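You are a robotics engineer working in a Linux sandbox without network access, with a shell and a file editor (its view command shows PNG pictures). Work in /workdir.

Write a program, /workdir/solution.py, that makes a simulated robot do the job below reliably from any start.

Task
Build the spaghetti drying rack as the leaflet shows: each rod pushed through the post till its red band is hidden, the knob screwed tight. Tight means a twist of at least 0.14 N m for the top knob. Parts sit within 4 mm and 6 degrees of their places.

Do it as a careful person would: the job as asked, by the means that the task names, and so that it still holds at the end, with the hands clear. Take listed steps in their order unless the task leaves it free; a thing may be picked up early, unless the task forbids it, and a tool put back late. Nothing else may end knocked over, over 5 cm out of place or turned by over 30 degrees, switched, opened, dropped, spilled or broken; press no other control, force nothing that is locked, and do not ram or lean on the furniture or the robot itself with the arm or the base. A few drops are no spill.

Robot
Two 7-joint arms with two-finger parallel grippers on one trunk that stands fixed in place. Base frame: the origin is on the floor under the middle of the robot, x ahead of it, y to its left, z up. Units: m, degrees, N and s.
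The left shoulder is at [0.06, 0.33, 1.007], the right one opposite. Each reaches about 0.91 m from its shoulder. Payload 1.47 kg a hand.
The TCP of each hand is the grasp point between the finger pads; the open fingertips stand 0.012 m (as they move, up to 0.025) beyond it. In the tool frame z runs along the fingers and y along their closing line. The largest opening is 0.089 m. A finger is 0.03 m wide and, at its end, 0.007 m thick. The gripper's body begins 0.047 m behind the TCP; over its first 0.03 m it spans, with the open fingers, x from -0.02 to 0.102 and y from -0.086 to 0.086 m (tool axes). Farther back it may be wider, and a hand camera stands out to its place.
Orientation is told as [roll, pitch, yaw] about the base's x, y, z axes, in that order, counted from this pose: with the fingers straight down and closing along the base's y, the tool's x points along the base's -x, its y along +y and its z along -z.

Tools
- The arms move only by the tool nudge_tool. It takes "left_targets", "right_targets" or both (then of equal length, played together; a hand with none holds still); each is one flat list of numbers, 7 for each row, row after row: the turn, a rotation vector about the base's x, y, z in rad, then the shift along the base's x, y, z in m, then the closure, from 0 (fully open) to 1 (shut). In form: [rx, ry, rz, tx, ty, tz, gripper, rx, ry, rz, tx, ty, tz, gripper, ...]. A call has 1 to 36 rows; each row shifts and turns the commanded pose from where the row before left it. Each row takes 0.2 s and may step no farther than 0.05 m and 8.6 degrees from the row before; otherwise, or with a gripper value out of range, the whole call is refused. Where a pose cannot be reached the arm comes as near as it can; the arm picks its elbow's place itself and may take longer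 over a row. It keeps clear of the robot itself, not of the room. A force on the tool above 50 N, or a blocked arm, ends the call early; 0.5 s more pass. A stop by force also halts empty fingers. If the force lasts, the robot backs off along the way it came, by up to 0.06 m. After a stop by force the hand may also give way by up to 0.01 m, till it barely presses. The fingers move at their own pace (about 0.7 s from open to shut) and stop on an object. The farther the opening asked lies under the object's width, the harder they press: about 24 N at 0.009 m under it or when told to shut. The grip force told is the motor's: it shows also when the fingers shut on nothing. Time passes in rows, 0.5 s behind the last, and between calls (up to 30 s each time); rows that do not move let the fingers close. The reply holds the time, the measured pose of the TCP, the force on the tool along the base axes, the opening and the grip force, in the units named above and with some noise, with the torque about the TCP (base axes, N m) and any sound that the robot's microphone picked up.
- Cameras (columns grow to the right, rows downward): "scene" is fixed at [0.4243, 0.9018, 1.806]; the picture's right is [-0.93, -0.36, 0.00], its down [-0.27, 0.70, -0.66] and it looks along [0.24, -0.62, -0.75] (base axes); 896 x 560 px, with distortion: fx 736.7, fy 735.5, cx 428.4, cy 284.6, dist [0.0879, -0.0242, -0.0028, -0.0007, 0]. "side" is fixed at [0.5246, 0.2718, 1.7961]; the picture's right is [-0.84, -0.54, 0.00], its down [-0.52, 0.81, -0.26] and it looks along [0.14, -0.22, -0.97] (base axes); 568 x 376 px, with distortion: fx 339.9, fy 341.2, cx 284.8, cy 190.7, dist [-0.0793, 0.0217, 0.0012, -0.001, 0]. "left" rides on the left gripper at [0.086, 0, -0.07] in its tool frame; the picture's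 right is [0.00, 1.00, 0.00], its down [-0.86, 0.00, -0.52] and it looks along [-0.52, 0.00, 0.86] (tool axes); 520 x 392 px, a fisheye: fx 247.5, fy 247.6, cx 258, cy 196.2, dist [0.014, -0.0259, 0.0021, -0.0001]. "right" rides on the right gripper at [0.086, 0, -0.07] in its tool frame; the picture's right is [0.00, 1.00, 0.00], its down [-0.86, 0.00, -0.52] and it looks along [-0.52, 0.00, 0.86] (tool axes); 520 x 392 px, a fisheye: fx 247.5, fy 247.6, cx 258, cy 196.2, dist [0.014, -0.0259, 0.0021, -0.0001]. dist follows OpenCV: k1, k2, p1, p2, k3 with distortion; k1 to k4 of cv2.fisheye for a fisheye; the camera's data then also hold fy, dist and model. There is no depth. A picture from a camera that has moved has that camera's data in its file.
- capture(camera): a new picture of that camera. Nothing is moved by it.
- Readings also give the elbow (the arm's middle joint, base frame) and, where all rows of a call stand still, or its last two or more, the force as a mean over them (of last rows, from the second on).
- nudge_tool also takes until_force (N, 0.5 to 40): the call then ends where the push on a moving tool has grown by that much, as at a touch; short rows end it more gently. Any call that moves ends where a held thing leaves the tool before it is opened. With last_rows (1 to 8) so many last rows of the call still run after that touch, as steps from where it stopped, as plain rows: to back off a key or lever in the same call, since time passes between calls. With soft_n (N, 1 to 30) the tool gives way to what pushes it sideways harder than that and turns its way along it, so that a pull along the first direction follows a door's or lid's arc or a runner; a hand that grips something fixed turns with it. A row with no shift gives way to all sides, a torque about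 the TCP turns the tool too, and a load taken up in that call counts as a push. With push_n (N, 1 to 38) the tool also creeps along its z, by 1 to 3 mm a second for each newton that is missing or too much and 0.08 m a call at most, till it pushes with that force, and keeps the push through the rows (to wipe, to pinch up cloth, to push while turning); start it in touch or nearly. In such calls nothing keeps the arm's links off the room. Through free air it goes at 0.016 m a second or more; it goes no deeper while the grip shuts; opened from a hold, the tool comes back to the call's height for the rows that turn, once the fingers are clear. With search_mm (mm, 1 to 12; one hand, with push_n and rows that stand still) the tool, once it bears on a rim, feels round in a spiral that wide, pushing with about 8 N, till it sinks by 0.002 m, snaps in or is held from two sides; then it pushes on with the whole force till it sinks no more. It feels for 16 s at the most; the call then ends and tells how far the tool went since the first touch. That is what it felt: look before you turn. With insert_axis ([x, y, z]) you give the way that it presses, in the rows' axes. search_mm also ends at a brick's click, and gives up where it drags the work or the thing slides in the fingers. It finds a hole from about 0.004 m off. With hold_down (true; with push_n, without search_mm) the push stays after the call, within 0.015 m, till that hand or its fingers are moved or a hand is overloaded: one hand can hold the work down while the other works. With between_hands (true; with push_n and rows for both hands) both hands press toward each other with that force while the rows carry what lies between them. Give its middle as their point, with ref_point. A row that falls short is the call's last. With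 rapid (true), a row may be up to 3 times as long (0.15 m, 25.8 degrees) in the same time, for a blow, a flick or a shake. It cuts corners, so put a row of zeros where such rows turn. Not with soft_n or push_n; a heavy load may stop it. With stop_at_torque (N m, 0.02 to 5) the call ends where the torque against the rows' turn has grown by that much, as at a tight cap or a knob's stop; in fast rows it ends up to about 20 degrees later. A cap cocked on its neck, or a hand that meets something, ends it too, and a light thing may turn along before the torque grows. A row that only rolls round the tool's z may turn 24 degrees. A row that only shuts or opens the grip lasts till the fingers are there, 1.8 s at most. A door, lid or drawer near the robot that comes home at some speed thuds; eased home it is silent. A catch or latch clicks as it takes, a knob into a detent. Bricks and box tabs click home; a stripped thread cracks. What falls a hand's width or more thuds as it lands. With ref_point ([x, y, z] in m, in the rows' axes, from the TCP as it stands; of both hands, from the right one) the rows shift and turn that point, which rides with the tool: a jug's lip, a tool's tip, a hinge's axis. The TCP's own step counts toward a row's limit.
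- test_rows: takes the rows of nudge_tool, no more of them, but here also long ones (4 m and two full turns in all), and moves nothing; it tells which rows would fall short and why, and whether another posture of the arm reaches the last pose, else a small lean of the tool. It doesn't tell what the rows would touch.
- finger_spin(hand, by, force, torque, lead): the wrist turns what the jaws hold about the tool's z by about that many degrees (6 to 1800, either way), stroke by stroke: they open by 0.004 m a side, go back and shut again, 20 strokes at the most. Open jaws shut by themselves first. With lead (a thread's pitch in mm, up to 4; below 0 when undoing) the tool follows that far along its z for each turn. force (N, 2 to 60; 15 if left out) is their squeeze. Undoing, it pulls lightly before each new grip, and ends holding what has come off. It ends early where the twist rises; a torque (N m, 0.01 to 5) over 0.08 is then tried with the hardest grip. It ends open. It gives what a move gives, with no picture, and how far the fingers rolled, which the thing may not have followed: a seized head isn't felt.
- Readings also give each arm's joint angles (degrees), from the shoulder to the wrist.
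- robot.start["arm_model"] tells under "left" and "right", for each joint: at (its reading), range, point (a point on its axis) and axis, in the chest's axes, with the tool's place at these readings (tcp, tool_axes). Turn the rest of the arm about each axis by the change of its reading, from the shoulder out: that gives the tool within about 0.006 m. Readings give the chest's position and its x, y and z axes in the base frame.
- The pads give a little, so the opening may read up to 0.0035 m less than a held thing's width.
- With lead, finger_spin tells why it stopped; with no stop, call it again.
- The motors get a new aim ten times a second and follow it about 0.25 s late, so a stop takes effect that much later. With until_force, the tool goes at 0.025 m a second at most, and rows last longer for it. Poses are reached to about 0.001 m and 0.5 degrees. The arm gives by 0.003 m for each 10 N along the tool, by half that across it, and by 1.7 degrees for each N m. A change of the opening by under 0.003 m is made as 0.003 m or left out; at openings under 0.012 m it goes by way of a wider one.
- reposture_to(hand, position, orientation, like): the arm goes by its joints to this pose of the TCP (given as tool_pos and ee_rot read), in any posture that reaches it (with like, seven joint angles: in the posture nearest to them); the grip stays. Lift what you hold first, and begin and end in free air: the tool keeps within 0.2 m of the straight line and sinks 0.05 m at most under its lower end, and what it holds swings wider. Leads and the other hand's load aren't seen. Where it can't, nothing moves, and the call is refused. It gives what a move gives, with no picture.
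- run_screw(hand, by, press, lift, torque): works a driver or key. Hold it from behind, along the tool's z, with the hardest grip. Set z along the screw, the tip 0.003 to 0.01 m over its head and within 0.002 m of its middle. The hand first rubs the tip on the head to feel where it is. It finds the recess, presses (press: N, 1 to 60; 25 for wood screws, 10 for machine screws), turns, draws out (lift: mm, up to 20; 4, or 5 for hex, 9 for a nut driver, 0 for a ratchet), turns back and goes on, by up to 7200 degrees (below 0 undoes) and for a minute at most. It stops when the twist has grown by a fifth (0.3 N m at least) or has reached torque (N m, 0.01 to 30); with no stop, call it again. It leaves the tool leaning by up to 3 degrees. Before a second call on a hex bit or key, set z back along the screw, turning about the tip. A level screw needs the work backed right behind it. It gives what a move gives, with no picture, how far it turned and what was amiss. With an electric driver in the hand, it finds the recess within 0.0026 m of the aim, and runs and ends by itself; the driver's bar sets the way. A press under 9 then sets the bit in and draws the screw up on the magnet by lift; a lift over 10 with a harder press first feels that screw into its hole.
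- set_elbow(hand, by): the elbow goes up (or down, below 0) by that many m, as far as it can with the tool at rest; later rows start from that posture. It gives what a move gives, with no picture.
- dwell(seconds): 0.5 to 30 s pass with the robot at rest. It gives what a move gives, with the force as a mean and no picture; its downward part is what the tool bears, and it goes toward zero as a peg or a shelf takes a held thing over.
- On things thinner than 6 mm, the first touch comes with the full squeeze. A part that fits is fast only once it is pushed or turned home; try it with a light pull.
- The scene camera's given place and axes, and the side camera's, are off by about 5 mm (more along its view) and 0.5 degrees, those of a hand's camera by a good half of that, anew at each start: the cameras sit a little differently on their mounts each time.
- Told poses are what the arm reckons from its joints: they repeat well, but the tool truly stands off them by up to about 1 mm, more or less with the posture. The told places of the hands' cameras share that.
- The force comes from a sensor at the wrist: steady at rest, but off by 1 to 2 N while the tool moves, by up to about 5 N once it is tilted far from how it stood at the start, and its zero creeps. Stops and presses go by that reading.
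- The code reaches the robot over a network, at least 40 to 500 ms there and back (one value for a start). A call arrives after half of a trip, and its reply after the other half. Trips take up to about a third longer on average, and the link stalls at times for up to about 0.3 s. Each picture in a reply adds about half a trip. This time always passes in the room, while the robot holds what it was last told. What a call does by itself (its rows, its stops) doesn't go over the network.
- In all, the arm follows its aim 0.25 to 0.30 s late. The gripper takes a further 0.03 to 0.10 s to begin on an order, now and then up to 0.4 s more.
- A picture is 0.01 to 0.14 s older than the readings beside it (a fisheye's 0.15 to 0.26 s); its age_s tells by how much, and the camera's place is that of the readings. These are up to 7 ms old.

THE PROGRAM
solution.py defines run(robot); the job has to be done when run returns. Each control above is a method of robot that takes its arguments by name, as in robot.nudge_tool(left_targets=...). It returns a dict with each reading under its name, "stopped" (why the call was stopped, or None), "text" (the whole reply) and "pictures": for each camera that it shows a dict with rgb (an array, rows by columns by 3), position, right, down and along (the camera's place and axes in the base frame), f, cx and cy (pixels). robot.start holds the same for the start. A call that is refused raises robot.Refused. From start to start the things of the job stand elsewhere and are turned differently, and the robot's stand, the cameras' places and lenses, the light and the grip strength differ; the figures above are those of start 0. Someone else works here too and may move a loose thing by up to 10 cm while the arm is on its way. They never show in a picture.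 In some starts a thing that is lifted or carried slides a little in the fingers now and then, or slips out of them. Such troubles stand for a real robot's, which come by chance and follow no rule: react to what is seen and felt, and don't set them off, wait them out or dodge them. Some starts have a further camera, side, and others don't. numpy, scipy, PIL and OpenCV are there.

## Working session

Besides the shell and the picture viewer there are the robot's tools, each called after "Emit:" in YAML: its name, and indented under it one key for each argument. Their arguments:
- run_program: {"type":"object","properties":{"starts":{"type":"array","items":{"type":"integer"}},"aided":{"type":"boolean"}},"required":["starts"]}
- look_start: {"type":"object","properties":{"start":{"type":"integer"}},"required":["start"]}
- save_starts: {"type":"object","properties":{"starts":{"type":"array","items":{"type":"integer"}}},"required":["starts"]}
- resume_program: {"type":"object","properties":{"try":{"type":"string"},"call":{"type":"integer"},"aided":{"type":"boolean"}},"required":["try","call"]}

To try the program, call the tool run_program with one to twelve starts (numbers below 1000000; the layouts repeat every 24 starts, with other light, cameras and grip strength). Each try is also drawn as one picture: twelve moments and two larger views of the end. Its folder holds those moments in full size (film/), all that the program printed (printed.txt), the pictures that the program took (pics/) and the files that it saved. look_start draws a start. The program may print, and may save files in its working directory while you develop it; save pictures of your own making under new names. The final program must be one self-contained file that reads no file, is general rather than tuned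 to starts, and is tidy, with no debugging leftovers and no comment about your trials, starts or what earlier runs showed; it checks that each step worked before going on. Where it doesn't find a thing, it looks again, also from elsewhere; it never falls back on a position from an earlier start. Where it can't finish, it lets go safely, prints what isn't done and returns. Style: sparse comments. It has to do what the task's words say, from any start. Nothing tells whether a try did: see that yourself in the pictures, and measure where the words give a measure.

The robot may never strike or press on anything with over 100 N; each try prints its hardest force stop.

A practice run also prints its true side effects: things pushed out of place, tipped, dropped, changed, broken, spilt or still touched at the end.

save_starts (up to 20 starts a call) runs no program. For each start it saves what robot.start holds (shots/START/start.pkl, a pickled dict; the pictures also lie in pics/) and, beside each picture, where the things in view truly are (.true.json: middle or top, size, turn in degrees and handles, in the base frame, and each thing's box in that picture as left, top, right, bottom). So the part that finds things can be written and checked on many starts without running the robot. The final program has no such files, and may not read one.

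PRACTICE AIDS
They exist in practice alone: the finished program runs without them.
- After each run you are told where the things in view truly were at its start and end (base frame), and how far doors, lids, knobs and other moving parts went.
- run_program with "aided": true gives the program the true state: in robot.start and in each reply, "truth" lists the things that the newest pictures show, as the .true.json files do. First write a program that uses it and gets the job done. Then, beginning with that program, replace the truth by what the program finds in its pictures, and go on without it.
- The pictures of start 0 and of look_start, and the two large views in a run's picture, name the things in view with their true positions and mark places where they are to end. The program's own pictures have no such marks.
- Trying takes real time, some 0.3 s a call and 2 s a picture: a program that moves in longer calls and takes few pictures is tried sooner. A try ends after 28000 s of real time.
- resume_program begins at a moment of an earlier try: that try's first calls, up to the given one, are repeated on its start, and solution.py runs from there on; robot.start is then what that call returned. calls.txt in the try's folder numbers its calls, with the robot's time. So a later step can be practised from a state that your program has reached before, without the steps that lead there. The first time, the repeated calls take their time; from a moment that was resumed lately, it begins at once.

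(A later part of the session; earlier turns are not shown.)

```bash
cd /workdir; cat src/c_*.py src/d_*.py
```

```text
# ---------------------------------------------------------------- pictures and model fitting

class Body:
    """A shape with its pose: in the base frame, or in the tool frame of the hand that holds it."""

    def __init__(self, shape, pose, hand=None):
        self.shape, self.pose, self.hand = shape, pose, hand
        self.score = 0.0

    def world(self, tools):
        return self.pose if self.hand is None else tools[self.hand] @ self.pose

    def solids(self, tools):
        return placed(self.world(tools), self.shape.solids)

    def pivot(self):
        """The frame, on the body, in which fits move it: its own, or the pads' if it is held."""
        return np.eye(4) if self.hand is None else inv(self.pose) @ shift(z=0.018)

    @property
    def at(self):
        return self.pose[:3, 3]

    @property
    def middle(self):
        return apply(self.pose, (0, 0, self.shape.middle))

    @property
    def axis(self):
        return self.pose[:3, :3] @ self.shape.axis


def solids_of(bodies, tools):
    return [solid for body in bodies for solid in body.solids(tools)]


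class View:
    def __init__(self, camera, picture, tools, widths, mounts):
        self.camera, self.tools, self.widths, self.mounts = camera, tools, widths, mounts
        self.rgb = np.ascontiguousarray(picture['rgb'][..., :3])
        self.focal = np.array([picture['f'], picture.get('fy', picture['f'])])
        self.centre = np.array([picture['cx'], picture['cy']])
        self.dist = np.r_[picture.get('dist', []), np.zeros(5)]
        self.fisheye = picture.get('model') == 'fisheye'
        axes = np.array([picture['right'], picture['down'], picture['along']]).T
        self.told = frame(picture['position'], Rotation.from_matrix(axes).as_matrix())
        self.solids = [(at, half + 0.002) for h in tools
                       for at, half in placed(tools[h], gripper_solids(widths[h]) + [HAND_CAMERA] * (h != camera))]
        self.image = self.rgb.astype(np.float32) * np.float32(170 / max(np.percentile(self.rgb[..., 0], 92), 60))

    @property
    def pose(self):
        return self.told @ twist(self.mounts.get(self.camera, np.zeros(6)))

    def lens(self, points):
        x, y, z = np.moveaxis(points, -1, 0)
        k = self.dist
        if self.fisheye:
            r = np.maximum(np.hypot(x, y), 1e-9)
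            t = np.arctan2(r, z)
            t2 = np.minimum(t * t, 2.0)
            s = t * (1 + t2 * (k[0] + t2 * (k[1] + t2 * (k[2] + t2 * k[3])))) / r
            u, v = x * s, y * s
        else:
            x, y = x / np.maximum(z, 1e-3), y / np.maximum(z, 1e-3)
            r2 = np.minimum(x * x + y * y, 2.0)
            s = 1 + r2 * (k[0] + r2 * (k[1] + r2 * k[4]))
            u = x * s + 2 * k[2] * x * y + k[3] * (r2 + 2 * x * x)
            v = y * s + k[2] * (r2 + 2 * y * y) + 2 * k[3] * x * y
        return np.stack([u, v], -1) * self.focal + self.centre

    def project(self, points):
        return self.lens(apply(inv(self.pose), points))

    def inside(self, px, margin=4):
        size = np.array(self.rgb.shape[1::-1])
        ok = ((px > margin) & (px < size - 1 - margin)).all(-1)
        return ok & (norm(px - self.centre, axis=-1) < 0.49 * size[0] - margin) if self.fisheye else ok

    def sample(self, px):
        px = px.astype(np.float32)
        return cv2.remap(self.image, px[..., 0], px[..., 1], cv2.INTER_CUBIC, borderMode=cv2.BORDER_REPLICATE)

    def edge_offsets(self, px, normal, colour, reach):
        """Offset along each normal to the best edge of the expected kind, and that edge's strength."""
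        span = np.ceil(reach.max()) + 2
        s = np.arange(-span, span + 0.01, 0.5)
        line = px[:, None] + s[:, None] * normal[:, None]
        along = normal[:, None, ::-1] * (-1, 1)
        profile = sum(self.sample(line + o * along) for o in (-1, 0, 1)) / 3
        slope, s = profile[:, 3:] - profile[:, :-3], (s[3:] + s[:-3]) / 2
        size = norm(slope, axis=2)
        falls = (slope * colour[:, None]).sum(2) <= -0.04 * size * norm(colour, axis=1)[:, None]
        peaks = (size[:, 1:-1] >= size[:, 2:]) & (size[:, 1:-1] >= size[:, :-2]) & falls[:, 1:-1]
        far = abs(s[1:-1]) / reach[:, None]
        merit = np.sqrt(size[:, 1:-1]) * peaks * np.exp(-0.5 * far ** 2) * (far < 1.4)
        rows, best = np.arange(len(px)), merit.argmax(1) + 1
        a, b, c = size[rows, best - 1], size[rows, best], size[rows, best + 1]
        offset = s[best] + np.clip(0.25 * (a - c) / np.minimum(a - 2 * b + c, -1e-6), -0.25, 0.25)
        return offset, b * (merit.max(1) > 0)


def trace(view, body, scene):
    """The body's visible edges: points in the camera's frame, colours, normals in the picture, slopes, worths."""
    world, camera = body.world(view.tools), view.pose
    local, eye = inv(camera) @ world, camera[:3, 3]
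    edges = body.shape.edges(inv(local)[:3, 3])
    edges = edges[view.inside(view.lens(apply(local, edges[:, :3])))]
    points = apply(world, edges[:, :3])
    alike = first_hit(points, eye, solids_of([b for b in scene if b.shape.colour == body.shape.colour], view.tools))
    unlike = view.solids + solids_of([b for b in scene if b.shape.colour != body.shape.colour], view.tools)
    visible = (alike > 0.995) & ~hidden(points, eye, unlike)
    edges = edges[visible]
    faint = np.isfinite(alike[visible]) & (edges[:, 9:] == body.shape.colour).all(1)
    edges[faint, 9:] = ANY
    seen = moved(edges, local)
    px = view.lens(seen[:, :3])
    slopes = np.stack([(view.lens(seen[:, :3] + 1e-5 * e) - px) / 1e-5 for e in np.eye(3)], -1)
    normal = unit(np.einsum('nij,nj->ni', slopes, seen[:, 3:6]))[:, ::-1] * (-1, 1)
    normal *= np.where(np.einsum('ni,nij,nj->n', normal, slopes, seen[:, 6:9]) < 0, -1, 1)[:, None]
    gradient = np.einsum('ni,nij->nj', normal, slopes)
    return seen[:, :3], edges[:, 9:], normal, gradient, np.where(faint, 0.25, 1.0)


def measure(view, body, scene, reach):
    """For the body's visible edges: pixel errors, search ranges, strengths, worths, and slopes for twists."""
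    points, colour, normal, gradient, worth = trace(view, body, scene)
    if not len(points):
        return *np.zeros((4, 0)), *np.zeros((2, 0, 6))
    ranges = np.clip(np.hypot(reach * 1e-3 * norm(gradient, axis=1), 1.3), 0, 24)
    offset, strength = view.edge_offsets(view.lens(points), normal, colour, ranges)
    pivot = inv(view.pose) @ body.world(view.tools) @ body.pivot()
    own = gradient @ pivot[:3, :3]
    return (offset, ranges, np.clip((strength - 5) / 15, 0, 1), worth,
            np.hstack([own, np.cross(apply(inv(pivot), points), own)]),
            -np.hstack([gradient, np.cross(points, gradient)]))


def slide(views, body, shifts, others=()):
    """Moves the body by the one of these shifts, in its own axes, at which its edges show best."""
    merit = np.zeros(len(shifts))
    for view in views:
        points, colour, normal, *_ = trace(view, body, [body] + [b for b in others if b is not body])
        if len(points):
            px = view.lens(points + (shifts @ (inv(view.pose) @ body.world(view.tools))[:3, :3].T)[:, None])
            fall = ((view.sample(px - 1.5 * normal) - view.sample(px + 1.5 * normal)) * colour).sum(2)
            merit += np.tanh(fall / 40).sum(1)
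    body.pose = body.pose @ frame(shifts[merit.argmax()])
    return merit.max()


def along(axis, span, step=0.002):
    return np.outer(np.arange(-span, span + step / 2, step), axis)


def give(mm, degrees):
    """How far a fit may move a body along and about its own axes."""
    return np.r_[np.broadcast_to(mm, 3) * 1e-3, np.radians(np.broadcast_to(degrees, 3))]


MOUNT_GIVE = give(3, 0.35)


def fit(views, bodies, gives, others=(), reach=4.0, calibrate=()):
    """Fits the bodies' poses, and the mounts of the cameras named, to edges up to reach mm away."""
    sigma = np.concatenate(list(gives) + [MOUNT_GIVE] * len(calibrate))
    scene, mounts = list(bodies) + [b for b in others if b not in bodies], views[0].mounts
    state = np.concatenate([np.zeros(6 * len(bodies))] + [mounts[c] for c in calibrate])
    for reach in (reach, 0.7 * reach, 0.45 * reach, min(0.25 * reach, 1.5), 0.6):
        found = []
        for i, body in enumerate(bodies):
            for view in views:
                *numbers, own, camera = measure(view, body, scene, reach)
                rows = np.zeros((len(own), len(sigma) // 6, 6))
                rows[:, i] = own
                if view.camera in calibrate:
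                    rows[:, len(bodies) + calibrate.index(view.camera)] = camera
                found.append((*numbers, np.full(len(own), i), rows.reshape(len(own), len(sigma))))
        error, ranges, strength, worth, owner, slopes = map(np.concatenate, zip(*found))
        change = np.zeros(len(sigma))
        for scale in (1.0, 0.7, 0.5, 0.35, 0.35):
            w = strength * worth / (1 + ((error - slopes @ change) / (scale * ranges)) ** 2) ** 2
            information = slopes.T @ (w[:, None] * slopes) + np.diag(sigma ** -2.0)
            change = np.linalg.solve(information, slopes.T @ (w * error) - state / sigma ** 2)
        state = state + change
        for body, step in zip(bodies, change.reshape(-1, 6)):
            body.pose = body.pose @ body.pivot() @ twist(step) @ inv(body.pivot())
        mounts.update(zip(calibrate, state.reshape(-1, 6)[len(bodies):]))
    good = worth * np.sqrt(strength) * np.exp(-0.5 * ((error - slopes @ change) / (0.6 * ranges)) ** 2)
    for i, body in enumerate(bodies):
        body.score = float(good[owner == i].sum() / max(worth[owner == i].sum(), 20))


# ---------------------------------------------------------------- finding the parts

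CELL = 0.003
GRID = np.stack(np.meshgrid(np.arange(0.35, 1.1, CELL), np.arange(-0.75, 0.75, CELL), 0, indexing='ij'), -1)[:, :, 0]
YAWS = range(0, 180, 3)


def top_down(view, z, known=(), step=1):
    """The picture laid on the level plane at z; nan where that is out of sight or a known body is seen."""
    points, coarse = GRID[::step, ::step] + z * EZ, GRID[::4, ::4] + z * EZ
    px = view.project(points)
    covered = first_hit(coarse.reshape(-1, 3), view.pose[:3, 3], view.solids + solids_of(known, view.tools)) < np.inf
    covered = cv2.resize(covered.reshape(coarse.shape[:2]).astype(np.float32), points.shape[1::-1])
    return np.where((view.inside(px) & (covered < 0.2))[..., None], view.sample(px), np.nan).astype(np.float32)


def woodness(colour):
    return np.clip((colour[..., 0] - colour[..., 2]) / 60, 0, 1) * np.clip(colour[..., 1] / 140, 0, 1)


def redness(colour):
    return np.clip(3 * (colour[..., 0] - 2 * colour[..., 1] + colour[..., 2]) / (colour.sum(-1) + 30), 0, 1)


def agreed(views, z, quality, known=()):
    """How much of a quality the plane at z has in all the views that show it."""
    return np.nan_to_num(np.fmin.reduce([quality(top_down(view, z, known)) for view in views]))


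def part_level(views):
    """The height at which the views agree best on where there is wood."""
    def agreement(z):
        maps = np.array([woodness(top_down(view, z, step=2)) for view in views]) ** 2
        maps = maps[:, np.isfinite(maps).sum(0) >= 2]
        return np.nanmin(maps, 0).sum() / np.nanmax(maps, 0).sum()
    coarse = max(np.arange(0.62, 0.9, 0.02), key=agreement)
    return max(coarse + np.arange(-0.015, 0.016, 0.005), key=agreement)


def bare_table(views, z):
    """The cells at which some view shows the table's green."""
    ahead = (abs(GRID[..., 0] - 0.7) < 0.2) & (abs(GRID[..., 1]) < 0.6)
    bare = np.zeros(GRID.shape[:2], bool)
    for view in views:
        colour = top_down(view, z)
        green = (colour[..., 1] - colour[..., 0]) / (colour.sum(-1) + 10)
        bare |= green > max(np.nanpercentile(np.r_[green[ahead], 0], 90) - 0.045, 0.02)
    bare = cv2.morphologyEx(cv2.medianBlur(bare.astype(np.uint8), 5), cv2.MORPH_CLOSE, np.ones((5, 5)))
    return bare > 0


def footprint(body, margin):
    """The cells under a body."""
    cells = np.zeros(GRID.shape[:2], bool)
    for at, half in placed(body.pose, body.shape.solids):
        cells |= (abs(apply(inv(at), GRID + at[2, 3] * EZ)) < half + margin).all(-1)
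    return cells


def bar_scores(image, length, width, margin, yaws=YAWS):
    """For each yaw and cell, how much brighter a rectangle there is than its border."""
    r = np.arange(-int(length / 2 / CELL) - 8, int(length / 2 / CELL) + 9) * CELL
    offsets, scores = np.stack(np.meshgrid(r, r, 0, indexing='ij'), -1)[:, :, 0], []
    for yaw in yaws:
        u, v = abs(offsets @ bearing(yaw)) - length / 2, abs(offsets @ bearing(yaw + 90)) - width / 2
        inner = np.clip(0.5 - np.maximum(u, v) / CELL, 0, 1)
        sides, ends = (u < 0) & (v > CELL / 2) & (v < margin), (v < 0) & (u > CELL / 2) & (u < margin)
        kernel = inner / inner.sum() - 0.7 * sides / sides.sum() - 0.3 * ends / ends.sum()
        scores.append(cv2.filter2D(image, -1, kernel))
    return np.array(scores)


def peaks(scores, length, width, count, least):
    """The best places and yaws, each more than a length or a width from the others."""
    best, which = scores.max(0), scores.argmax(0)
    for _ in range(count):
        i = np.unravel_index(best.argmax(), best.shape)
        if best[i] < least:
            return
        yaw, away = YAWS[which[i]], GRID - GRID[i]
        best[(abs(away @ bearing(yaw)) < length) & (abs(away @ bearing(yaw + 90)) < width)] = -1
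        yield GRID[i], yaw


def best_of(bodies):
    return max(bodies, key=lambda body: body.score, default=None)


def foot_at(views, shape, point, yaw, known):
    foot = Body(shape, upright(point - FOOT_H * EZ, yaw))
    fit(views, [foot], [give((12, 12, 8), (0.5, 3, 5))], known, reach=10)
    slide(views, foot, along(EX, 0.03), known)
    fit(views, [foot], [give(6, (1, 3, 3))], known)
    return foot


def post_at(views, point, yaw, known):
    """Tries the post both ways round and at every roll."""
    line = Body(Post([0] * RODS), lying(point, yaw) @ shift(z=-0.13))
    fit(views, [line], [give((12, 8, 12), (3, 5, 12))], known, reach=10)
    ways = [line.pose, line.pose @ turn(EY, 180, (0, 0, 0.13))]
    posts = [Body(Post(), way @ turn(EZ, roll)) for way in ways for roll in range(-90, 90, 15)]
    post = max(posts, key=lambda body: slide(views, body, along(EZ, 0.05), known))
    fit(views, [post], [give(4, (2, 2, 10))], known)
    return post


def knob_at(views, point, known):
    """Tries the knob standing, on its head and on its side."""
    middle = shift(z=-KNOB_H / 2)
    ways = [frame(point), frame(point) @ turn(EX, 180)] + [lying(point, yaw) for yaw in range(0, 360, 30)]
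    knobs = [Body(Knob(), way @ middle) for way in ways]
    for knob in knobs:
        fit(views, [knob], [give(8, (8, 8, 0.1))], known, reach=8)
    return best_of(knobs)


def find_bars(views, table, shapes, known):
    """Finds the feet and the post; a shape that is not seen is left out."""
    level, candidates, found = table + FOOT_H, [], []
    wood = cv2.morphologyEx(agreed(views, level, woodness, known), cv2.MORPH_CLOSE, np.ones((5, 5)))
    for point, yaw in peaks(bar_scores(wood, 0.27, 0.041, 0.012), 0.16, 0.03, 8, 0.1):
        point = point + level * EZ
        for shape in shapes:
            if isinstance(shape, Post):
                candidates.append(post_at(views, point, yaw, known))
            else:
                candidates += [foot_at(views, shape, point, yaw + turned, known)
                               for turned in ((0, 90) if isinstance(shape, Cross) else (0,))]
    for body in sorted(candidates, key=lambda body: -body.score):
        taken = any(body.shape.name == other.shape.name or same_place(body, other) for other in found)
        if body.score > 0.5 and not taken:
            found.append(body)
    return found


def same_place(a, b):
    return norm(a.middle - b.middle) < 0.025 and abs(a.axis @ b.axis) > 0.9


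def find_rods(views, table, known):
    rods = []
    for view in views:
        colour = np.nan_to_num(top_down(view, table + 0.02, known))
        bands = bar_scores(redness(colour), BAND_L, 2 * ROD_R, 0.009)
        sticks = bar_scores(woodness(colour), ROD_L, 2 * ROD_R, 0.009)
        for point, yaw in peaks(np.sqrt(np.clip(bands, 0, 1) * np.clip(sticks, 0, 1)), 0.03, 0.009, 14, 0.12):
            rod = Body(Rod(), lying(point + (table + 0.02) * EZ, yaw))
            fit([view], [rod], [give((5, 8, 5), (3, 3, 0.1))], known, reach=6)
            fit([view], [rod], [give((2, 4, 2), (2, 1, 0.1))], known, reach=2)
            sight = unit(rod.at - view.pose[:3, 3])
            if rod.score > 0.7 and all(norm(np.cross(other.at - rod.at, sight)) > 0.011 for other in rods):
                rods.append(rod)
    return rods


def band_offset(views, hole, known):
    """How far along the hole a rod's band is from the middle, going by the red that shows; 0 if none does."""
    places = np.arange(-ROD_L / 2, ROD_L / 2, 0.001)
    points, red = apply(hole, np.outer(places, EZ) + (ROD_R - 0.001) * EY), np.zeros(len(places), bool)
    for view in views:
        px = view.project(points)
        seen = view.inside(px) & ~hidden(points, view.pose[:3, 3], view.solids + solids_of(known, view.tools))
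        red |= seen & (redness(view.sample(px[None])[0]) > 0.45)
    runs = np.split(places, np.flatnonzero(np.diff(red)) + 1)[int(not red[0])::2]
    band = max(runs, key=len, default=())
    if len(band) < 2:
        return 0.0
    outer = band[abs(band).argmax()]
    return outer - np.sign(outer) * BAND_L / 2


def rod_offsets(view, post, known):
    """How far each rod in the post is off centre, going by its ends; nan for one that is not seen."""
    holes = [post.pose @ hole_frame(k) for k in range(post.shape.filled)]
    rods = [Body(Rod(), hole @ shift(z=off)) for hole, off in zip(holes, post.shape.rods)]
    scene = [body for body in known if body is not post] + [Body(Post(seated=True), post.pose)] + rods
    fit([view], rods, [give((1, 1, 0.1), (1, 3, 0.1))] * len(rods), scene, reach=8)
    for rod in rods:
        slide([view], rod, along(EZ, 0.03, 0.001), scene)
    fit([view], rods, [give((1, 1, 3), (1, 1, 0.1))] * len(rods), scene, reach=2)
    return [apply(inv(hole), rod.at)[2] if rod.score > 0.5 else np.nan for hole, rod in zip(holes, rods)]


def stud_offset(view, post, knob, known):
    """The way from the knob's mouth to the middle of the post's top; only its part across the sight is sure."""
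    top = Body(Stub(POST_R, 0.04, WOOD), post.pose @ shift(z=POST_H))
    neck = Body(Stub(NECK_R, 0.013, RED), knob.world(view.tools) @ turn(EX, 180))
    fit([view], [top, neck], [give(2, 0.3)] * 2, known, reach=3)
    return top.at - neck.at


def find_knob(views, table, known):
    level = table + 0.022
    blobs = bar_scores(agreed(views, level, redness, known), 0.028, 0.028, 0.015, yaws=[0])
    knob = best_of(knob_at(views, point + level * EZ, known) for point, _ in peaks(blobs, 0.03, 0.03, 3, 0.15))
    return knob if knob and knob.score > 0.45 else None
```

```bash
cd /workdir; cat src/e_*.py src/f_*.py
```

```text
# ---------------------------------------------------------------- arms

HANDS = LEFT, RIGHT = 'left', 'right'
FINGERS_DOWN = np.diag([-1.0, 1.0, -1.0])
OPEN = 0.089
EASY_POSTURES = np.array([(45, -45, -37, 140, -40, 45, 20), (-135, 45, 143, 140, -40, 45, 20)])


class Chain:
    """One arm's kinematics, for telling what it can reach."""

    def __init__(self, start, hand):
        model = start['arm_model'][hand]
        chest = frame(start['chest position'], Rotation.from_matrix(np.array(start['chest axes']).T).as_matrix())
        self.at, self.limits = np.radians(model['at']), np.radians(model['range'])
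        self.points, self.axes = apply(chest, model['point']), unit(np.array(model['axis']) @ chest[:3, :3].T)
        self.tool = chest @ frame(model['tcp'], Rotation.from_matrix(np.array(model['tool_axes']).T).as_matrix())
        self.shoulder, self.roll_sense = self.points[0], self.axes[6] @ self.tool[:3, 2]

    def forward(self, joints):
        turns = Rotation.from_rotvec(self.axes * (joints - self.at)[:, None]).as_matrix()
        pose, points, axes = np.eye(4), [], []
        for point, axis, rot in zip(self.points, self.axes, turns):
            points.append(apply(pose, point)), axes.append(pose[:3, :3] @ axis)
            pose = pose @ frame(point - rot @ point, rot)
        return pose @ self.tool, np.array(points), np.array(axes)

    def descend(self, goal, joints, rounds=60):
        joints = np.array(joints, float)
        for _ in range(rounds):
            tool, points, axes = self.forward(joints)
            error = step_between(tool, goal) * (1, 1, 1, 0.3, 0.3, 0.3)
            slopes = np.vstack([np.cross(axes, tool[:3, 3] - points).T, 0.3 * axes.T])
            inverse = slopes.T @ inv(slopes @ slopes.T + 1e-4 * np.eye(6))
            relax = -joints * (0, 0, 0.4, 0, 0.02, 0, 0)
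            change = inverse @ error + relax - inverse @ (slopes @ relax)
            joints = np.clip(joints + change * min(1, 0.3 / max(abs(change).max(), 1e-9)),
                             self.limits[:, 0] + 0.05, self.limits[:, 1] - 0.05)
            if abs(change).max() < 2e-3:
                break
        return joints if norm(error) < 0.002 else None

    def reaches(self, goal):
        wrist = apply(goal, (0, 0, -0.247)) - self.shoulder
        sign = self.axes[0, 2]
        facing = sign * np.radians(azimuth(wrist))
        level = hand_at((0, 0, 0), azimuth(wrist), angle(goal[:3, 2], -EZ))
        roll = sign * np.arctan2(level[:3, 1] @ goal[:3, 0], level[:3, 0] @ goal[:3, 0])
        for side, bend in ((0, 0.9), (0, -0.9), (1.2, 0.9), (-1.2, 0.9)):
            joints = self.descend(goal, (facing, 0.4, 0, 1.6, side, bend, np.clip(roll - side, -2.9, 2.9)))
            if joints is not None and abs(joints[4]) < 2.4:
                return True
        return False


class Arms:
    """Moves the hands and takes pictures."""

    def __init__(self, robot):
        self.robot, self.reading = robot, dict(robot.start)
        self.mounts = {camera: np.zeros(6) for camera in (*HANDS, 'scene')}
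        self.chains = {h: Chain(robot.start, h) for h in HANDS}
        self.aim = {h: self.tool(h) for h in HANDS}
        self.closure = {h: 0.0 for h in HANDS}
        self.stopped, self.text = None, ''

    def tool(self, hand):
        rot = Rotation.from_euler('xyz', self.reading[hand + '_ee_rot'], degrees=True).as_matrix()
        return frame(self.reading[hand + '_tool_pos'], rot @ FINGERS_DOWN)

    def tools(self):
        return {h: self.tool(h) for h in HANDS}

    def width(self, hand):
        return self.reading[hand + '_width']

    def force(self, hand):
        return np.array(self.reading[hand + '_contact_force'])

    def joints(self, hand):
        return np.array(self.reading[hand + '_joint angles'])

    def call(self, control, **arguments):
        reply = getattr(self.robot, control)(**arguments)
        self.reading.update(reply)
        self.stopped, self.text = reply.get('stopped'), reply.get('text', '')
        return reply

    def look(self, camera):
        picture = self.robot.capture(camera=camera)['pictures'][camera]
        return View(camera, picture, self.tools(), {h: self.width(h) for h in HANDS}, self.mounts)

    def rows(self, hand, poses):
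        steps = [step_between(a, b) for a, b in zip([self.aim[hand]] + poses, poses)]
        return {hand + '_targets': [float(x) for step in steps for x in (*step[3:], *step[:3], self.closure[hand])]}

    def can_follow(self, hand, goals):
        return 'fall short' not in self.robot.test_rows(**self.rows(hand, list(goals)))['text']

    def play(self, hand, poses, **options):
        """Sends poses as rows; False if the call ended early."""
        for i in range(0, len(poses), 36):
            self.call('nudge_tool', **self.rows(hand, poses[i:i + 36]), **options)
            early = self.stopped or 'out of reach' in self.text
            self.aim[hand] = self.tool(hand) if early or 'push_n' in options else poses[i:i + 36][-1]
            if early:
                return False
        return True

    def move(self, hand, *goals, speed=0.2):
        """Straight lines through the goals, easing in and out; False if stopped on the way."""
        poses, last = [], self.aim[hand]
        for goal in goals:
            step = step_between(last, goal)
            n = int(np.ceil(1.5 * max(norm(step[:3]) / (0.2 * speed), np.degrees(norm(step[3:])) / 8.4, 1e-3)))
            t = np.arange(1, n + 1) / n
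            poses += [stepped(last, step * s) for s in t * t * (3 - 2 * t)]
            last = goal
        return self.play(hand, poses + [last, last])

    def go(self, hand, *goals, speed=0.2):
        """A move through free air that has to arrive."""
        if not self.move(hand, *goals, speed=speed):
            raise Failed(f'the {hand} hand did not arrive ({self.stopped or "out of reach"})')
        miss = step_between(self.tool(hand), goals[-1])
        if (norm(miss[:3]) > 0.002 or norm(miss[3:]) > 0.012) and norm(self.force(hand)) < 6:
            self.aim[hand] = self.tool(hand)
            self.move(hand, goals[-1], speed=speed)

    def home_in(self, hand, goal, point=(0, 0, 0), within=0.0004, free=None):
        """Works round the arm's dead band until a point of the tool frame is at its place."""
        for _ in range(8):
            miss = apply(goal, point) - apply(self.tool(hand), point)
            if free is not None:
                miss -= free * (miss @ free)
            if norm(miss) < within:
                break
            aim = frame(0.6 * miss) @ self.aim[hand]
            away = frame(0.003 * (-goal[:3, 2] if free is None else -free)) @ aim
            self.play(hand, [away, aim, aim, aim])

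    def feel(self, hand, way, force, step=0.004):
        """Moves along way until a touch; True if there was one."""
        n = int(np.ceil(norm(way) / step))
        poses = [frame(np.asarray(way) * i / n) @ self.aim[hand] for i in range(1, n + 1)]
        return not self.play(hand, poses, until_force=force)

    def push_to(self, hand, miss):
        """Shifts the hand until miss(), the shift that is still wanted, has all but gone."""
        for _ in range(4):
            if norm(miss()) > 0.0006 and self.feel(hand, miss(), 15, step=0.005):
                return

    def grip(self, hand, width=0.0):
        self.closure[hand] = float(np.clip(1 - width / OPEN, 0, 1))
        self.play(hand, [self.aim[hand]])
        return self.width(hand)

    def repose(self, hand, goal):
        """Goes to the goal by the joints, in a posture far from their ends; False if there is no such way."""
        angles = Rotation.from_matrix(goal[:3, :3] @ FINGERS_DOWN).as_euler('xyz', degrees=True)
        for like in sorted(EASY_POSTURES, key=lambda joints: norm(joints - self.joints(hand))):
            try:
                self.call('reposture_to', hand=hand, position=goal[:3, 3].tolist(), orientation=angles.tolist(),
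                          like=like.tolist())
            except self.robot.Refused:
                continue
            self.aim[hand] = self.tool(hand) if self.stopped else goal
            return not self.stopped
        return False


# ---------------------------------------------------------------- looking round, picking and placing

HOME = {LEFT: hand_at((0.47, 0.33, 1.07), -10, 42), RIGHT: hand_at((0.47, -0.30, 1.07), 10, 42)}
SIDES = (0, 55), (-55, 15), (55, 15), (-35, 50), (35, 50), (0, 10), (-70, 55), (70, 55)
ALOFT = 1.27
SWEEP = np.hypot(FOOT_L, FOOT_W) / 2
HELD, SLID = give((1.5, 1, 1.5), (0.7, 3, 0.7)), give((8, 2, 8), (2, 15, 2))


def between(a, b):
    """Poses on the straight way from a to b."""
    step = step_between(a, b)
    n = int(max(norm(step[:3]) / 0.015, norm(step[3:]) / 0.08)) + 1
    return [stepped(a, step * i / n) for i in range(1, n + 1)]


def at_height(pose, z):
    return frame((*pose[:2, 3], max(z, pose[2, 3])), pose[:3, :3])


def resting_give(body):
    """How far a fit may move a loose part."""
    if isinstance(body.shape, Knob):
        return give(4, 0.1) if abs(body.axis[2]) > 0.7 else give(3, (8, 8, 0.1))
    if isinstance(body.shape, Post):
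        return give(3, (1, 2, 8))
    return give(3, (1, 2, 0.1)) if isinstance(body.shape, Rod) else give(3, (0.3, 1, 3))


class Workshop(Arms):
    """Knows where the parts are, and moves them without touching others."""

    def __init__(self, robot):
        super().__init__(robot)
        self.loose, self.built, self.came_from = [], [], {}
        self.table, self.bare, self.site = 0.0, None, None

    @property
    def bodies(self):
        return self.built + self.loose

    def clearance(self, hand, pose, width=None, ignore=(), floor=0.0):
        """The room that the hand and its load would have at that pose, above a floor that high over the table."""
        tools, other = {**self.tools(), hand: pose}, RIGHT if hand == LEFT else LEFT
        moving = placed(pose, gripper_solids(width or self.width(hand)) + [HAND_CAMERA])
        moving += solids_of([b for b in self.bodies if b.hand == hand], tools)
        fixed = placed(tools[other], gripper_solids(self.width(other)) + [HAND_CAMERA])
        fixed += solids_of([b for b in self.bodies if b.hand != hand and b not in ignore], tools)
        return gap(moving, fixed + [box((0.7, 0, self.table + floor - 0.5), (1, 1, 0.5))])

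    def reaches(self, hand, *poses):
        return all(self.chains[hand].reaches(pose) for pose in poses)

    def routes(self, hand, start, goal):
        yield [goal]
        top, outward = max(start[2, 3], goal[2, 3]), np.sign(HOME[hand][1, 3]) * EY
        for z in (top, top + 0.04, top + 0.1, top + 0.2):
            over = [at_height(start, z), at_height(goal, z)]
            yield over + [goal]
            for aside in (frame(-0.12 * EX), frame(0.15 * outward - 0.05 * EX)):
                yield [over[0], aside @ stepped(over[0], step_between(*over) / 2), over[1], goal]
            for aside in (frame(0.07 * outward), frame(-0.07 * EX)):
                yield [aside @ start, aside @ over[0], over[1], goal]
                yield [over[0], aside @ over[1], aside @ goal, goal]
                yield [aside @ start, aside @ over[0], aside @ over[1], aside @ goal, goal]
        yield [at_height(start, top), HOME[hand], at_height(goal, top), goal]

    def is_free(self, hand, poses, room, floor=0.0):
        """Whether the hand keeps that much room on the straight ways through the poses."""
        return all(self.clearance(hand, pose, floor=floor) >= room
                   for a, b in zip(poses, poses[1:]) for pose in between(a, b))

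    def travel(self, hand, goal):
        """Goes to the goal by the first route that is free and within the arm's reach."""
        start = self.aim[hand]
        ends = min(self.clearance(hand, pose, floor=0.02) for pose in (start, goal))
        for room in sorted({min(ends - 0.002, wish) for wish in (0.015, 0.006)}, reverse=True):
            for route in self.routes(hand, start, goal):
                route = [b for a, b in zip([start] + route, route) if norm(step_between(a, b)) > 1e-6] or [goal]
                if self.is_free(hand, [start] + route, room, floor=0.02) and self.can_follow(hand, route):
                    return self.go(hand, *route, speed=0.24)
        raise Failed(f'no free way for the {hand} hand')

    def withdraw(self, hand):
        """Backs an empty hand away from what is between its fingers."""
        now = self.aim[hand]
        ways = [now @ shift(z=-0.06), shift(z=0.06) @ now, shift(z=0.03) @ now @ shift(z=-0.05), shift(z=0.22) @ now]
        ways.sort(key=lambda way: -round(min(0.004, *(self.clearance(hand, p) for p in between(now, way))), 3))
        for way in ways:
            if self.clearance(hand, way) > 0.01 and self.can_follow(hand, [way]):
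                return self.go(hand, way, speed=0.12)

    def go_home(self, hand):
        """Takes the hand to its lookout, with the joints away from their ends."""
        roll = self.joints(hand)[6] * self.chains[hand].roll_sense
        unwound = self.aim[hand] @ turn(EZ, -0.8 * roll)
        if abs(roll) > 140 and self.is_free(hand, [self.aim[hand], unwound], 0.01):
            self.move(hand, unwound)
        try:
            self.travel(hand, HOME[hand])
        except Failed:
            return self.relax(hand)
        if (abs(self.joints(hand)[::2]) > (155, 155, 110, 120)).any():
            self.relax(hand)

    def relax(self, hand):
        """Changes the arm's posture high above everything, since the hand swings wide on that way."""
        up = at_height(self.aim[hand], ALOFT)
        if self.is_free(hand, [self.aim[hand], up], min(self.clearance(hand, self.aim[hand]), 0.01) - 0.002):
            self.move(hand, up)
        if self.tool(hand)[2, 3] > ALOFT - 0.05:
            self.repose(hand, at_height(HOME[hand], ALOFT))
        self.travel(hand, HOME[hand])

    def close_views(self, hand, point, count, depth=0.14, sides=SIDES):
        """Pictures of a point from several sides (heading, tilt), as far as the hand gets there."""
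        views = []
        for heading, tilt in sides:
            pose = hand_at(point, heading, tilt, depth)
            if len(views) < count and self.clearance(hand, pose, floor=0.02) > 0.02 and self.reaches(hand, pose):
                try:
                    self.travel(hand, pose)
                    views.append(self.look(hand))
                except Failed:
                    continue
        return views

    def find_loose(self, views, shapes):
        """Finds all rods that lie about and the other parts named."""
        self.loose = find_rods([view for view in views if view.camera in HANDS][::-1], self.table, self.built)
        self.loose += find_bars(views, self.table, [s for s in shapes if not isinstance(s, Knob)], self.bodies)
        knob = any(isinstance(s, Knob) for s in shapes) and find_knob(views, self.table, self.bodies)
        self.loose += [knob] if knob else []

    def first_look(self):
        """Finds the table and the parts, and how the cameras sit on their mounts."""
        for hand in (RIGHT, LEFT):
            if not self.repose(hand, HOME[hand]):
                self.go_home(hand)
        views, scene = [self.look(hand) for hand in HANDS], self.look('scene')
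        self.table = part_level(views + [scene]) - FOOT_H
        self.find_loose(views, [LowerFoot(), UpperFoot(), Post()])
        for hand in HANDS:
            near = [b.middle for b in self.loose if isinstance(b.shape, Rod) == (hand == RIGHT)]
            if not near:
                raise Failed('the parts are not in sight')
            views += self.close_views(hand, np.minimum(np.mean(near, 0), (0.68, 1, 1)), 3)
            self.go_home(hand)
        for reach in (10, 4):
            fit(views, self.loose, [3 * resting_give(b) for b in self.loose], reach=reach, calibrate=HANDS)
        self.find_loose(views, [LowerFoot(), UpperFoot(), Post(), Knob()])
        fit(views, self.loose, [resting_give(b) for b in self.loose], reach=3, calibrate=HANDS)
        bars = [b for b in self.loose if not isinstance(b.shape, (Rod, Knob))]
        self.table = min((b.middle[2] - b.shape.rests for b in bars), default=self.table)
        for reach in (15, 5):
            fit([scene], self.loose, [give(0.1, 0.01)] * len(self.loose), reach=reach, calibrate=('scene',))
        self.bare = bare_table(views + [scene], self.table)
        for body in self.loose:
            if body.middle[2] - body.shape.rests < self.table + 0.004:
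                self.bare |= footprint(body, 0.014)

    def room(self, ignore=()):
        """For each cell, the distance to the nearest thing on the table, and to the table's front edge."""
        rows = self.bare[:, abs(GRID[0, :, 1]) < 0.4].mean(1) > 0.5
        inset = GRID[..., 0] - GRID[rows.argmax(), 0, 0]
        free = self.bare | (inset < 0.012)
        for body in self.bodies:
            if body.hand is None and body not in ignore:
                free = free & ~footprint(body, 0.003)
        return cv2.distanceTransform(free.astype(np.uint8), cv2.DIST_L2, 5) * CELL, inset

    def spots(self, body, radius, near, offsets=((0, 0, 0),)):
        """Places, the nearest first, at which the table is free that far round each of the offsets."""
        room, inset = self.room([body])
        free = (room > radius) & (inset > 0.0)
        if self.site is not None:
            free &= norm((GRID - self.site)[..., :2], axis=-1) > SWEEP + radius
        fits = inset > 0.05
        for offset in offsets:
            fits &= np.roll(free, -np.round(np.divide(offset[:2], CELL)).astype(int), (0, 1))
        points = GRID[::8, ::8][fits[::8, ::8]] + self.table * EZ
        return sorted(points, key=lambda point: norm(point[:2] - near[:2]))

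    def refit(self, views, body):
        """Corrects a loose part's pose from close pictures; the last one has to show it."""
        fit(views, [body], [resting_give(body)], self.bodies, reach=5)
        fit(views[-1:], [body], [give(0.3, 0.1)], self.bodies, reach=1.5)
        if body.score < 0.6:
            raise Failed(f'the {body.shape.name} is not where it was')

    def check_hold(self, body, views=None):
        """Measures how the part sits in the fingers, which may have changed."""
        views = views or [self.look(body.hand)]
        if self.width(body.hand) < 0.006:
            raise Failed(f'the {body.shape.name} slipped out')
        slid, others = Body(body.shape, body.pose, body.hand), [b for b in self.bodies if b is not body]
        fit(views, [body], [HELD], others, reach=3)
        fit(views, [slid], [SLID], others, reach=12)
        slide(views, slid, along(body.shape.axis, 0.01 if isinstance(body.shape, Knob) else 0.06), others)
        fit(views, [slid], [SLID], others)
        if slid.score > body.score + 0.06:
            body.pose, body.score = slid.pose, slid.score
        if body.score < 0.45:
            raise Failed(f'the {body.shape.name} does not sit well in the fingers')

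    def can_take(self, hand, body, grasp, opening):
        pose = body.pose @ grasp
        poses = [pose, shift(z=0.03) @ pose, shift(z=0.07) @ pose]
        room = min(self.clearance(hand, p, opening, ignore=[body]) for p in poses)
        above = solids_of([b for b in self.loose if b is not body], self.tools())
        buried = gap(placed(shift(z=0.014) @ body.pose, body.shape.solids), above) < -0.002
        return room > 0.0015 and not buried and self.reaches(hand, pose, poses[-1])

    def take(self, hand, body, grasp, opening):
        """Picks a loose part up; grasp is the tool's pose in the part's frame."""
        self.travel(hand, shift(z=0.075) @ body.pose @ grasp)
        self.grip(hand, opening)
        views = [self.look(hand)]
        self.refit(views, body)
        self.go(hand, shift(z=0.035) @ body.pose @ grasp)
        self.refit(views + [self.look(hand)], body)
        goal = body.pose @ grasp
        self.go(hand, shift(z=0.03) @ goal, speed=0.05)
        self.feel(hand, (0, 0, -0.03), 4)
        if self.tool(hand)[2, 3] > goal[2, 3] + 0.004:
            raise Failed(f'the fingers met something above the {body.shape.name}')
        if not body.shape.grips[0] < self.grip(hand) < body.shape.grips[1]:
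            self.grip(hand, opening)
            raise Failed(f'the fingers missed the {body.shape.name}')
        self.came_from[hand] = body.pose, opening
        body.pose, body.hand = inv(self.tool(hand)) @ body.pose, hand
        self.go(hand, shift(z=0.04) @ self.aim[hand], speed=0.1)
        self.check_hold(body)

    def let_go(self, body):
        hand = body.hand
        body.pose, body.hand = body.world(self.tools()), None
        self.grip(hand, self.came_from.pop(hand)[1])

    def put(self, body, place):
        """Sets a held part down and takes the hand away."""
        hand = body.hand
        self.travel(hand, shift(z=0.04) @ place @ inv(body.pose))
        self.check_hold(body)
        self.go(hand, shift(z=0.008) @ place @ inv(body.pose), speed=0.08)
        self.feel(hand, (0, 0, -0.014), 3, step=0.002)
        if self.width(hand) < 0.006:
            raise Failed(f'the {body.shape.name} slipped out')
        self.let_go(body)
        self.go(hand, shift(z=0.07) @ self.aim[hand], speed=0.12)
        body.pose = frame((*body.at[:2], place[2, 3]), place[:3, :3])

    def carry(self, body, options, hands=HANDS):
        """Moves a loose part by the first of the options (grasp, opening, places) that a hand can manage."""
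        for grasp, opening, places in options:
            for hand in hands:
                if self.can_take(hand, body, grasp, opening):
                    for place in places:
                        pose = place @ grasp
                        if (self.clearance(hand, pose, opening, ignore=[body]) > 0.0015
                                and self.reaches(hand, pose, shift(z=0.07) @ pose)):
                            self.make_way(hand)
                            self.take(hand, body, grasp, opening)
                            self.put(body, place)
                            return hand
        self.draw_near(body)
        raise Failed(f'the {body.shape.name} lay out of reach')

    def draw_near(self, body):
        """Hooks the open fingers behind a part and draws it towards the robot."""
        half = FOOT_W / 2 if body.shape.axis is EX else body.shape.rests
        for hand in sorted(HANDS, key=lambda h: norm(body.middle - self.chains[h].shoulder)):
            radial = unit((body.middle - self.chains[hand].shoulder) * (1, 1, 0))
            across = unit(np.cross(EZ, body.axis))
            across *= np.sign(across @ radial)
            for tilt in (30, 42, 55):
                behind = half + 0.008 + 0.016 * np.tan(np.radians(tilt))
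                corner = body.middle + behind * across - (body.shape.rests - 0.012) * EZ * (body.shape.rests > 0.012)
                hook = hand_at(corner, azimuth(across), tilt, tip_reach(OPEN)) @ shift(x=0.015)
                if (self.clearance(hand, hook, OPEN, ignore=[body]) > 0.002
                        and self.reaches(hand, hook, shift(z=0.05) @ hook)):
                    self.make_way(hand)
                    self.grip(hand, OPEN)
                    self.travel(hand, shift(z=0.05) @ hook)
                    self.refit([self.look(hand)], body)
                    if not self.feel(hand, (0, 0, -0.05), 4):
                        self.feel(hand, -0.11 * across, 8, step=0.005)
                        self.go(hand, frame(0.01 * across) @ self.aim[hand], speed=0.05)
                    return self.go(hand, shift(z=0.06) @ self.aim[hand], speed=0.1)

    def make_way(self, hand):
        other = RIGHT if hand == LEFT else LEFT
        if norm(step_between(self.aim[other], HOME[other])) > 0.01:
            self.free_hand(other)

    def free_hand(self, hand):
        """Puts back what the hand holds, or lets go of the rack, and takes the hand to its lookout."""
        self.aim[hand] = self.tool(hand)
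        for body in [b for b in self.loose if b.hand == hand]:
            if self.width(hand) > 0.006:
                self.put_back(body)
            self.loose.remove(body)
        if self.closure[hand] == 1:
            self.grip(hand, max(self.width(hand) + 0.022 * (self.width(hand) > 0.015), 0.02))
        if self.table and self.clearance(hand, self.aim[hand]) < 0.02:
            self.withdraw(hand)
        self.go_home(hand)
        self.grip(hand, OPEN)

    def put_back(self, body):
        hand = body.hand
        try:
            if self.clearance(hand, self.aim[hand]) < 0.02:
                self.go(hand, shift(z=0.035) @ self.aim[hand], speed=0.08)
            self.travel(hand, shift(z=0.04) @ self.came_from[hand][0] @ inv(body.pose))
        except Failed:
            self.aim[hand] = self.tool(hand)
        self.feel(hand, (0, 0, self.table - self.aim[hand][2, 3]), 3, step=0.005)
        self.let_go(body)
```

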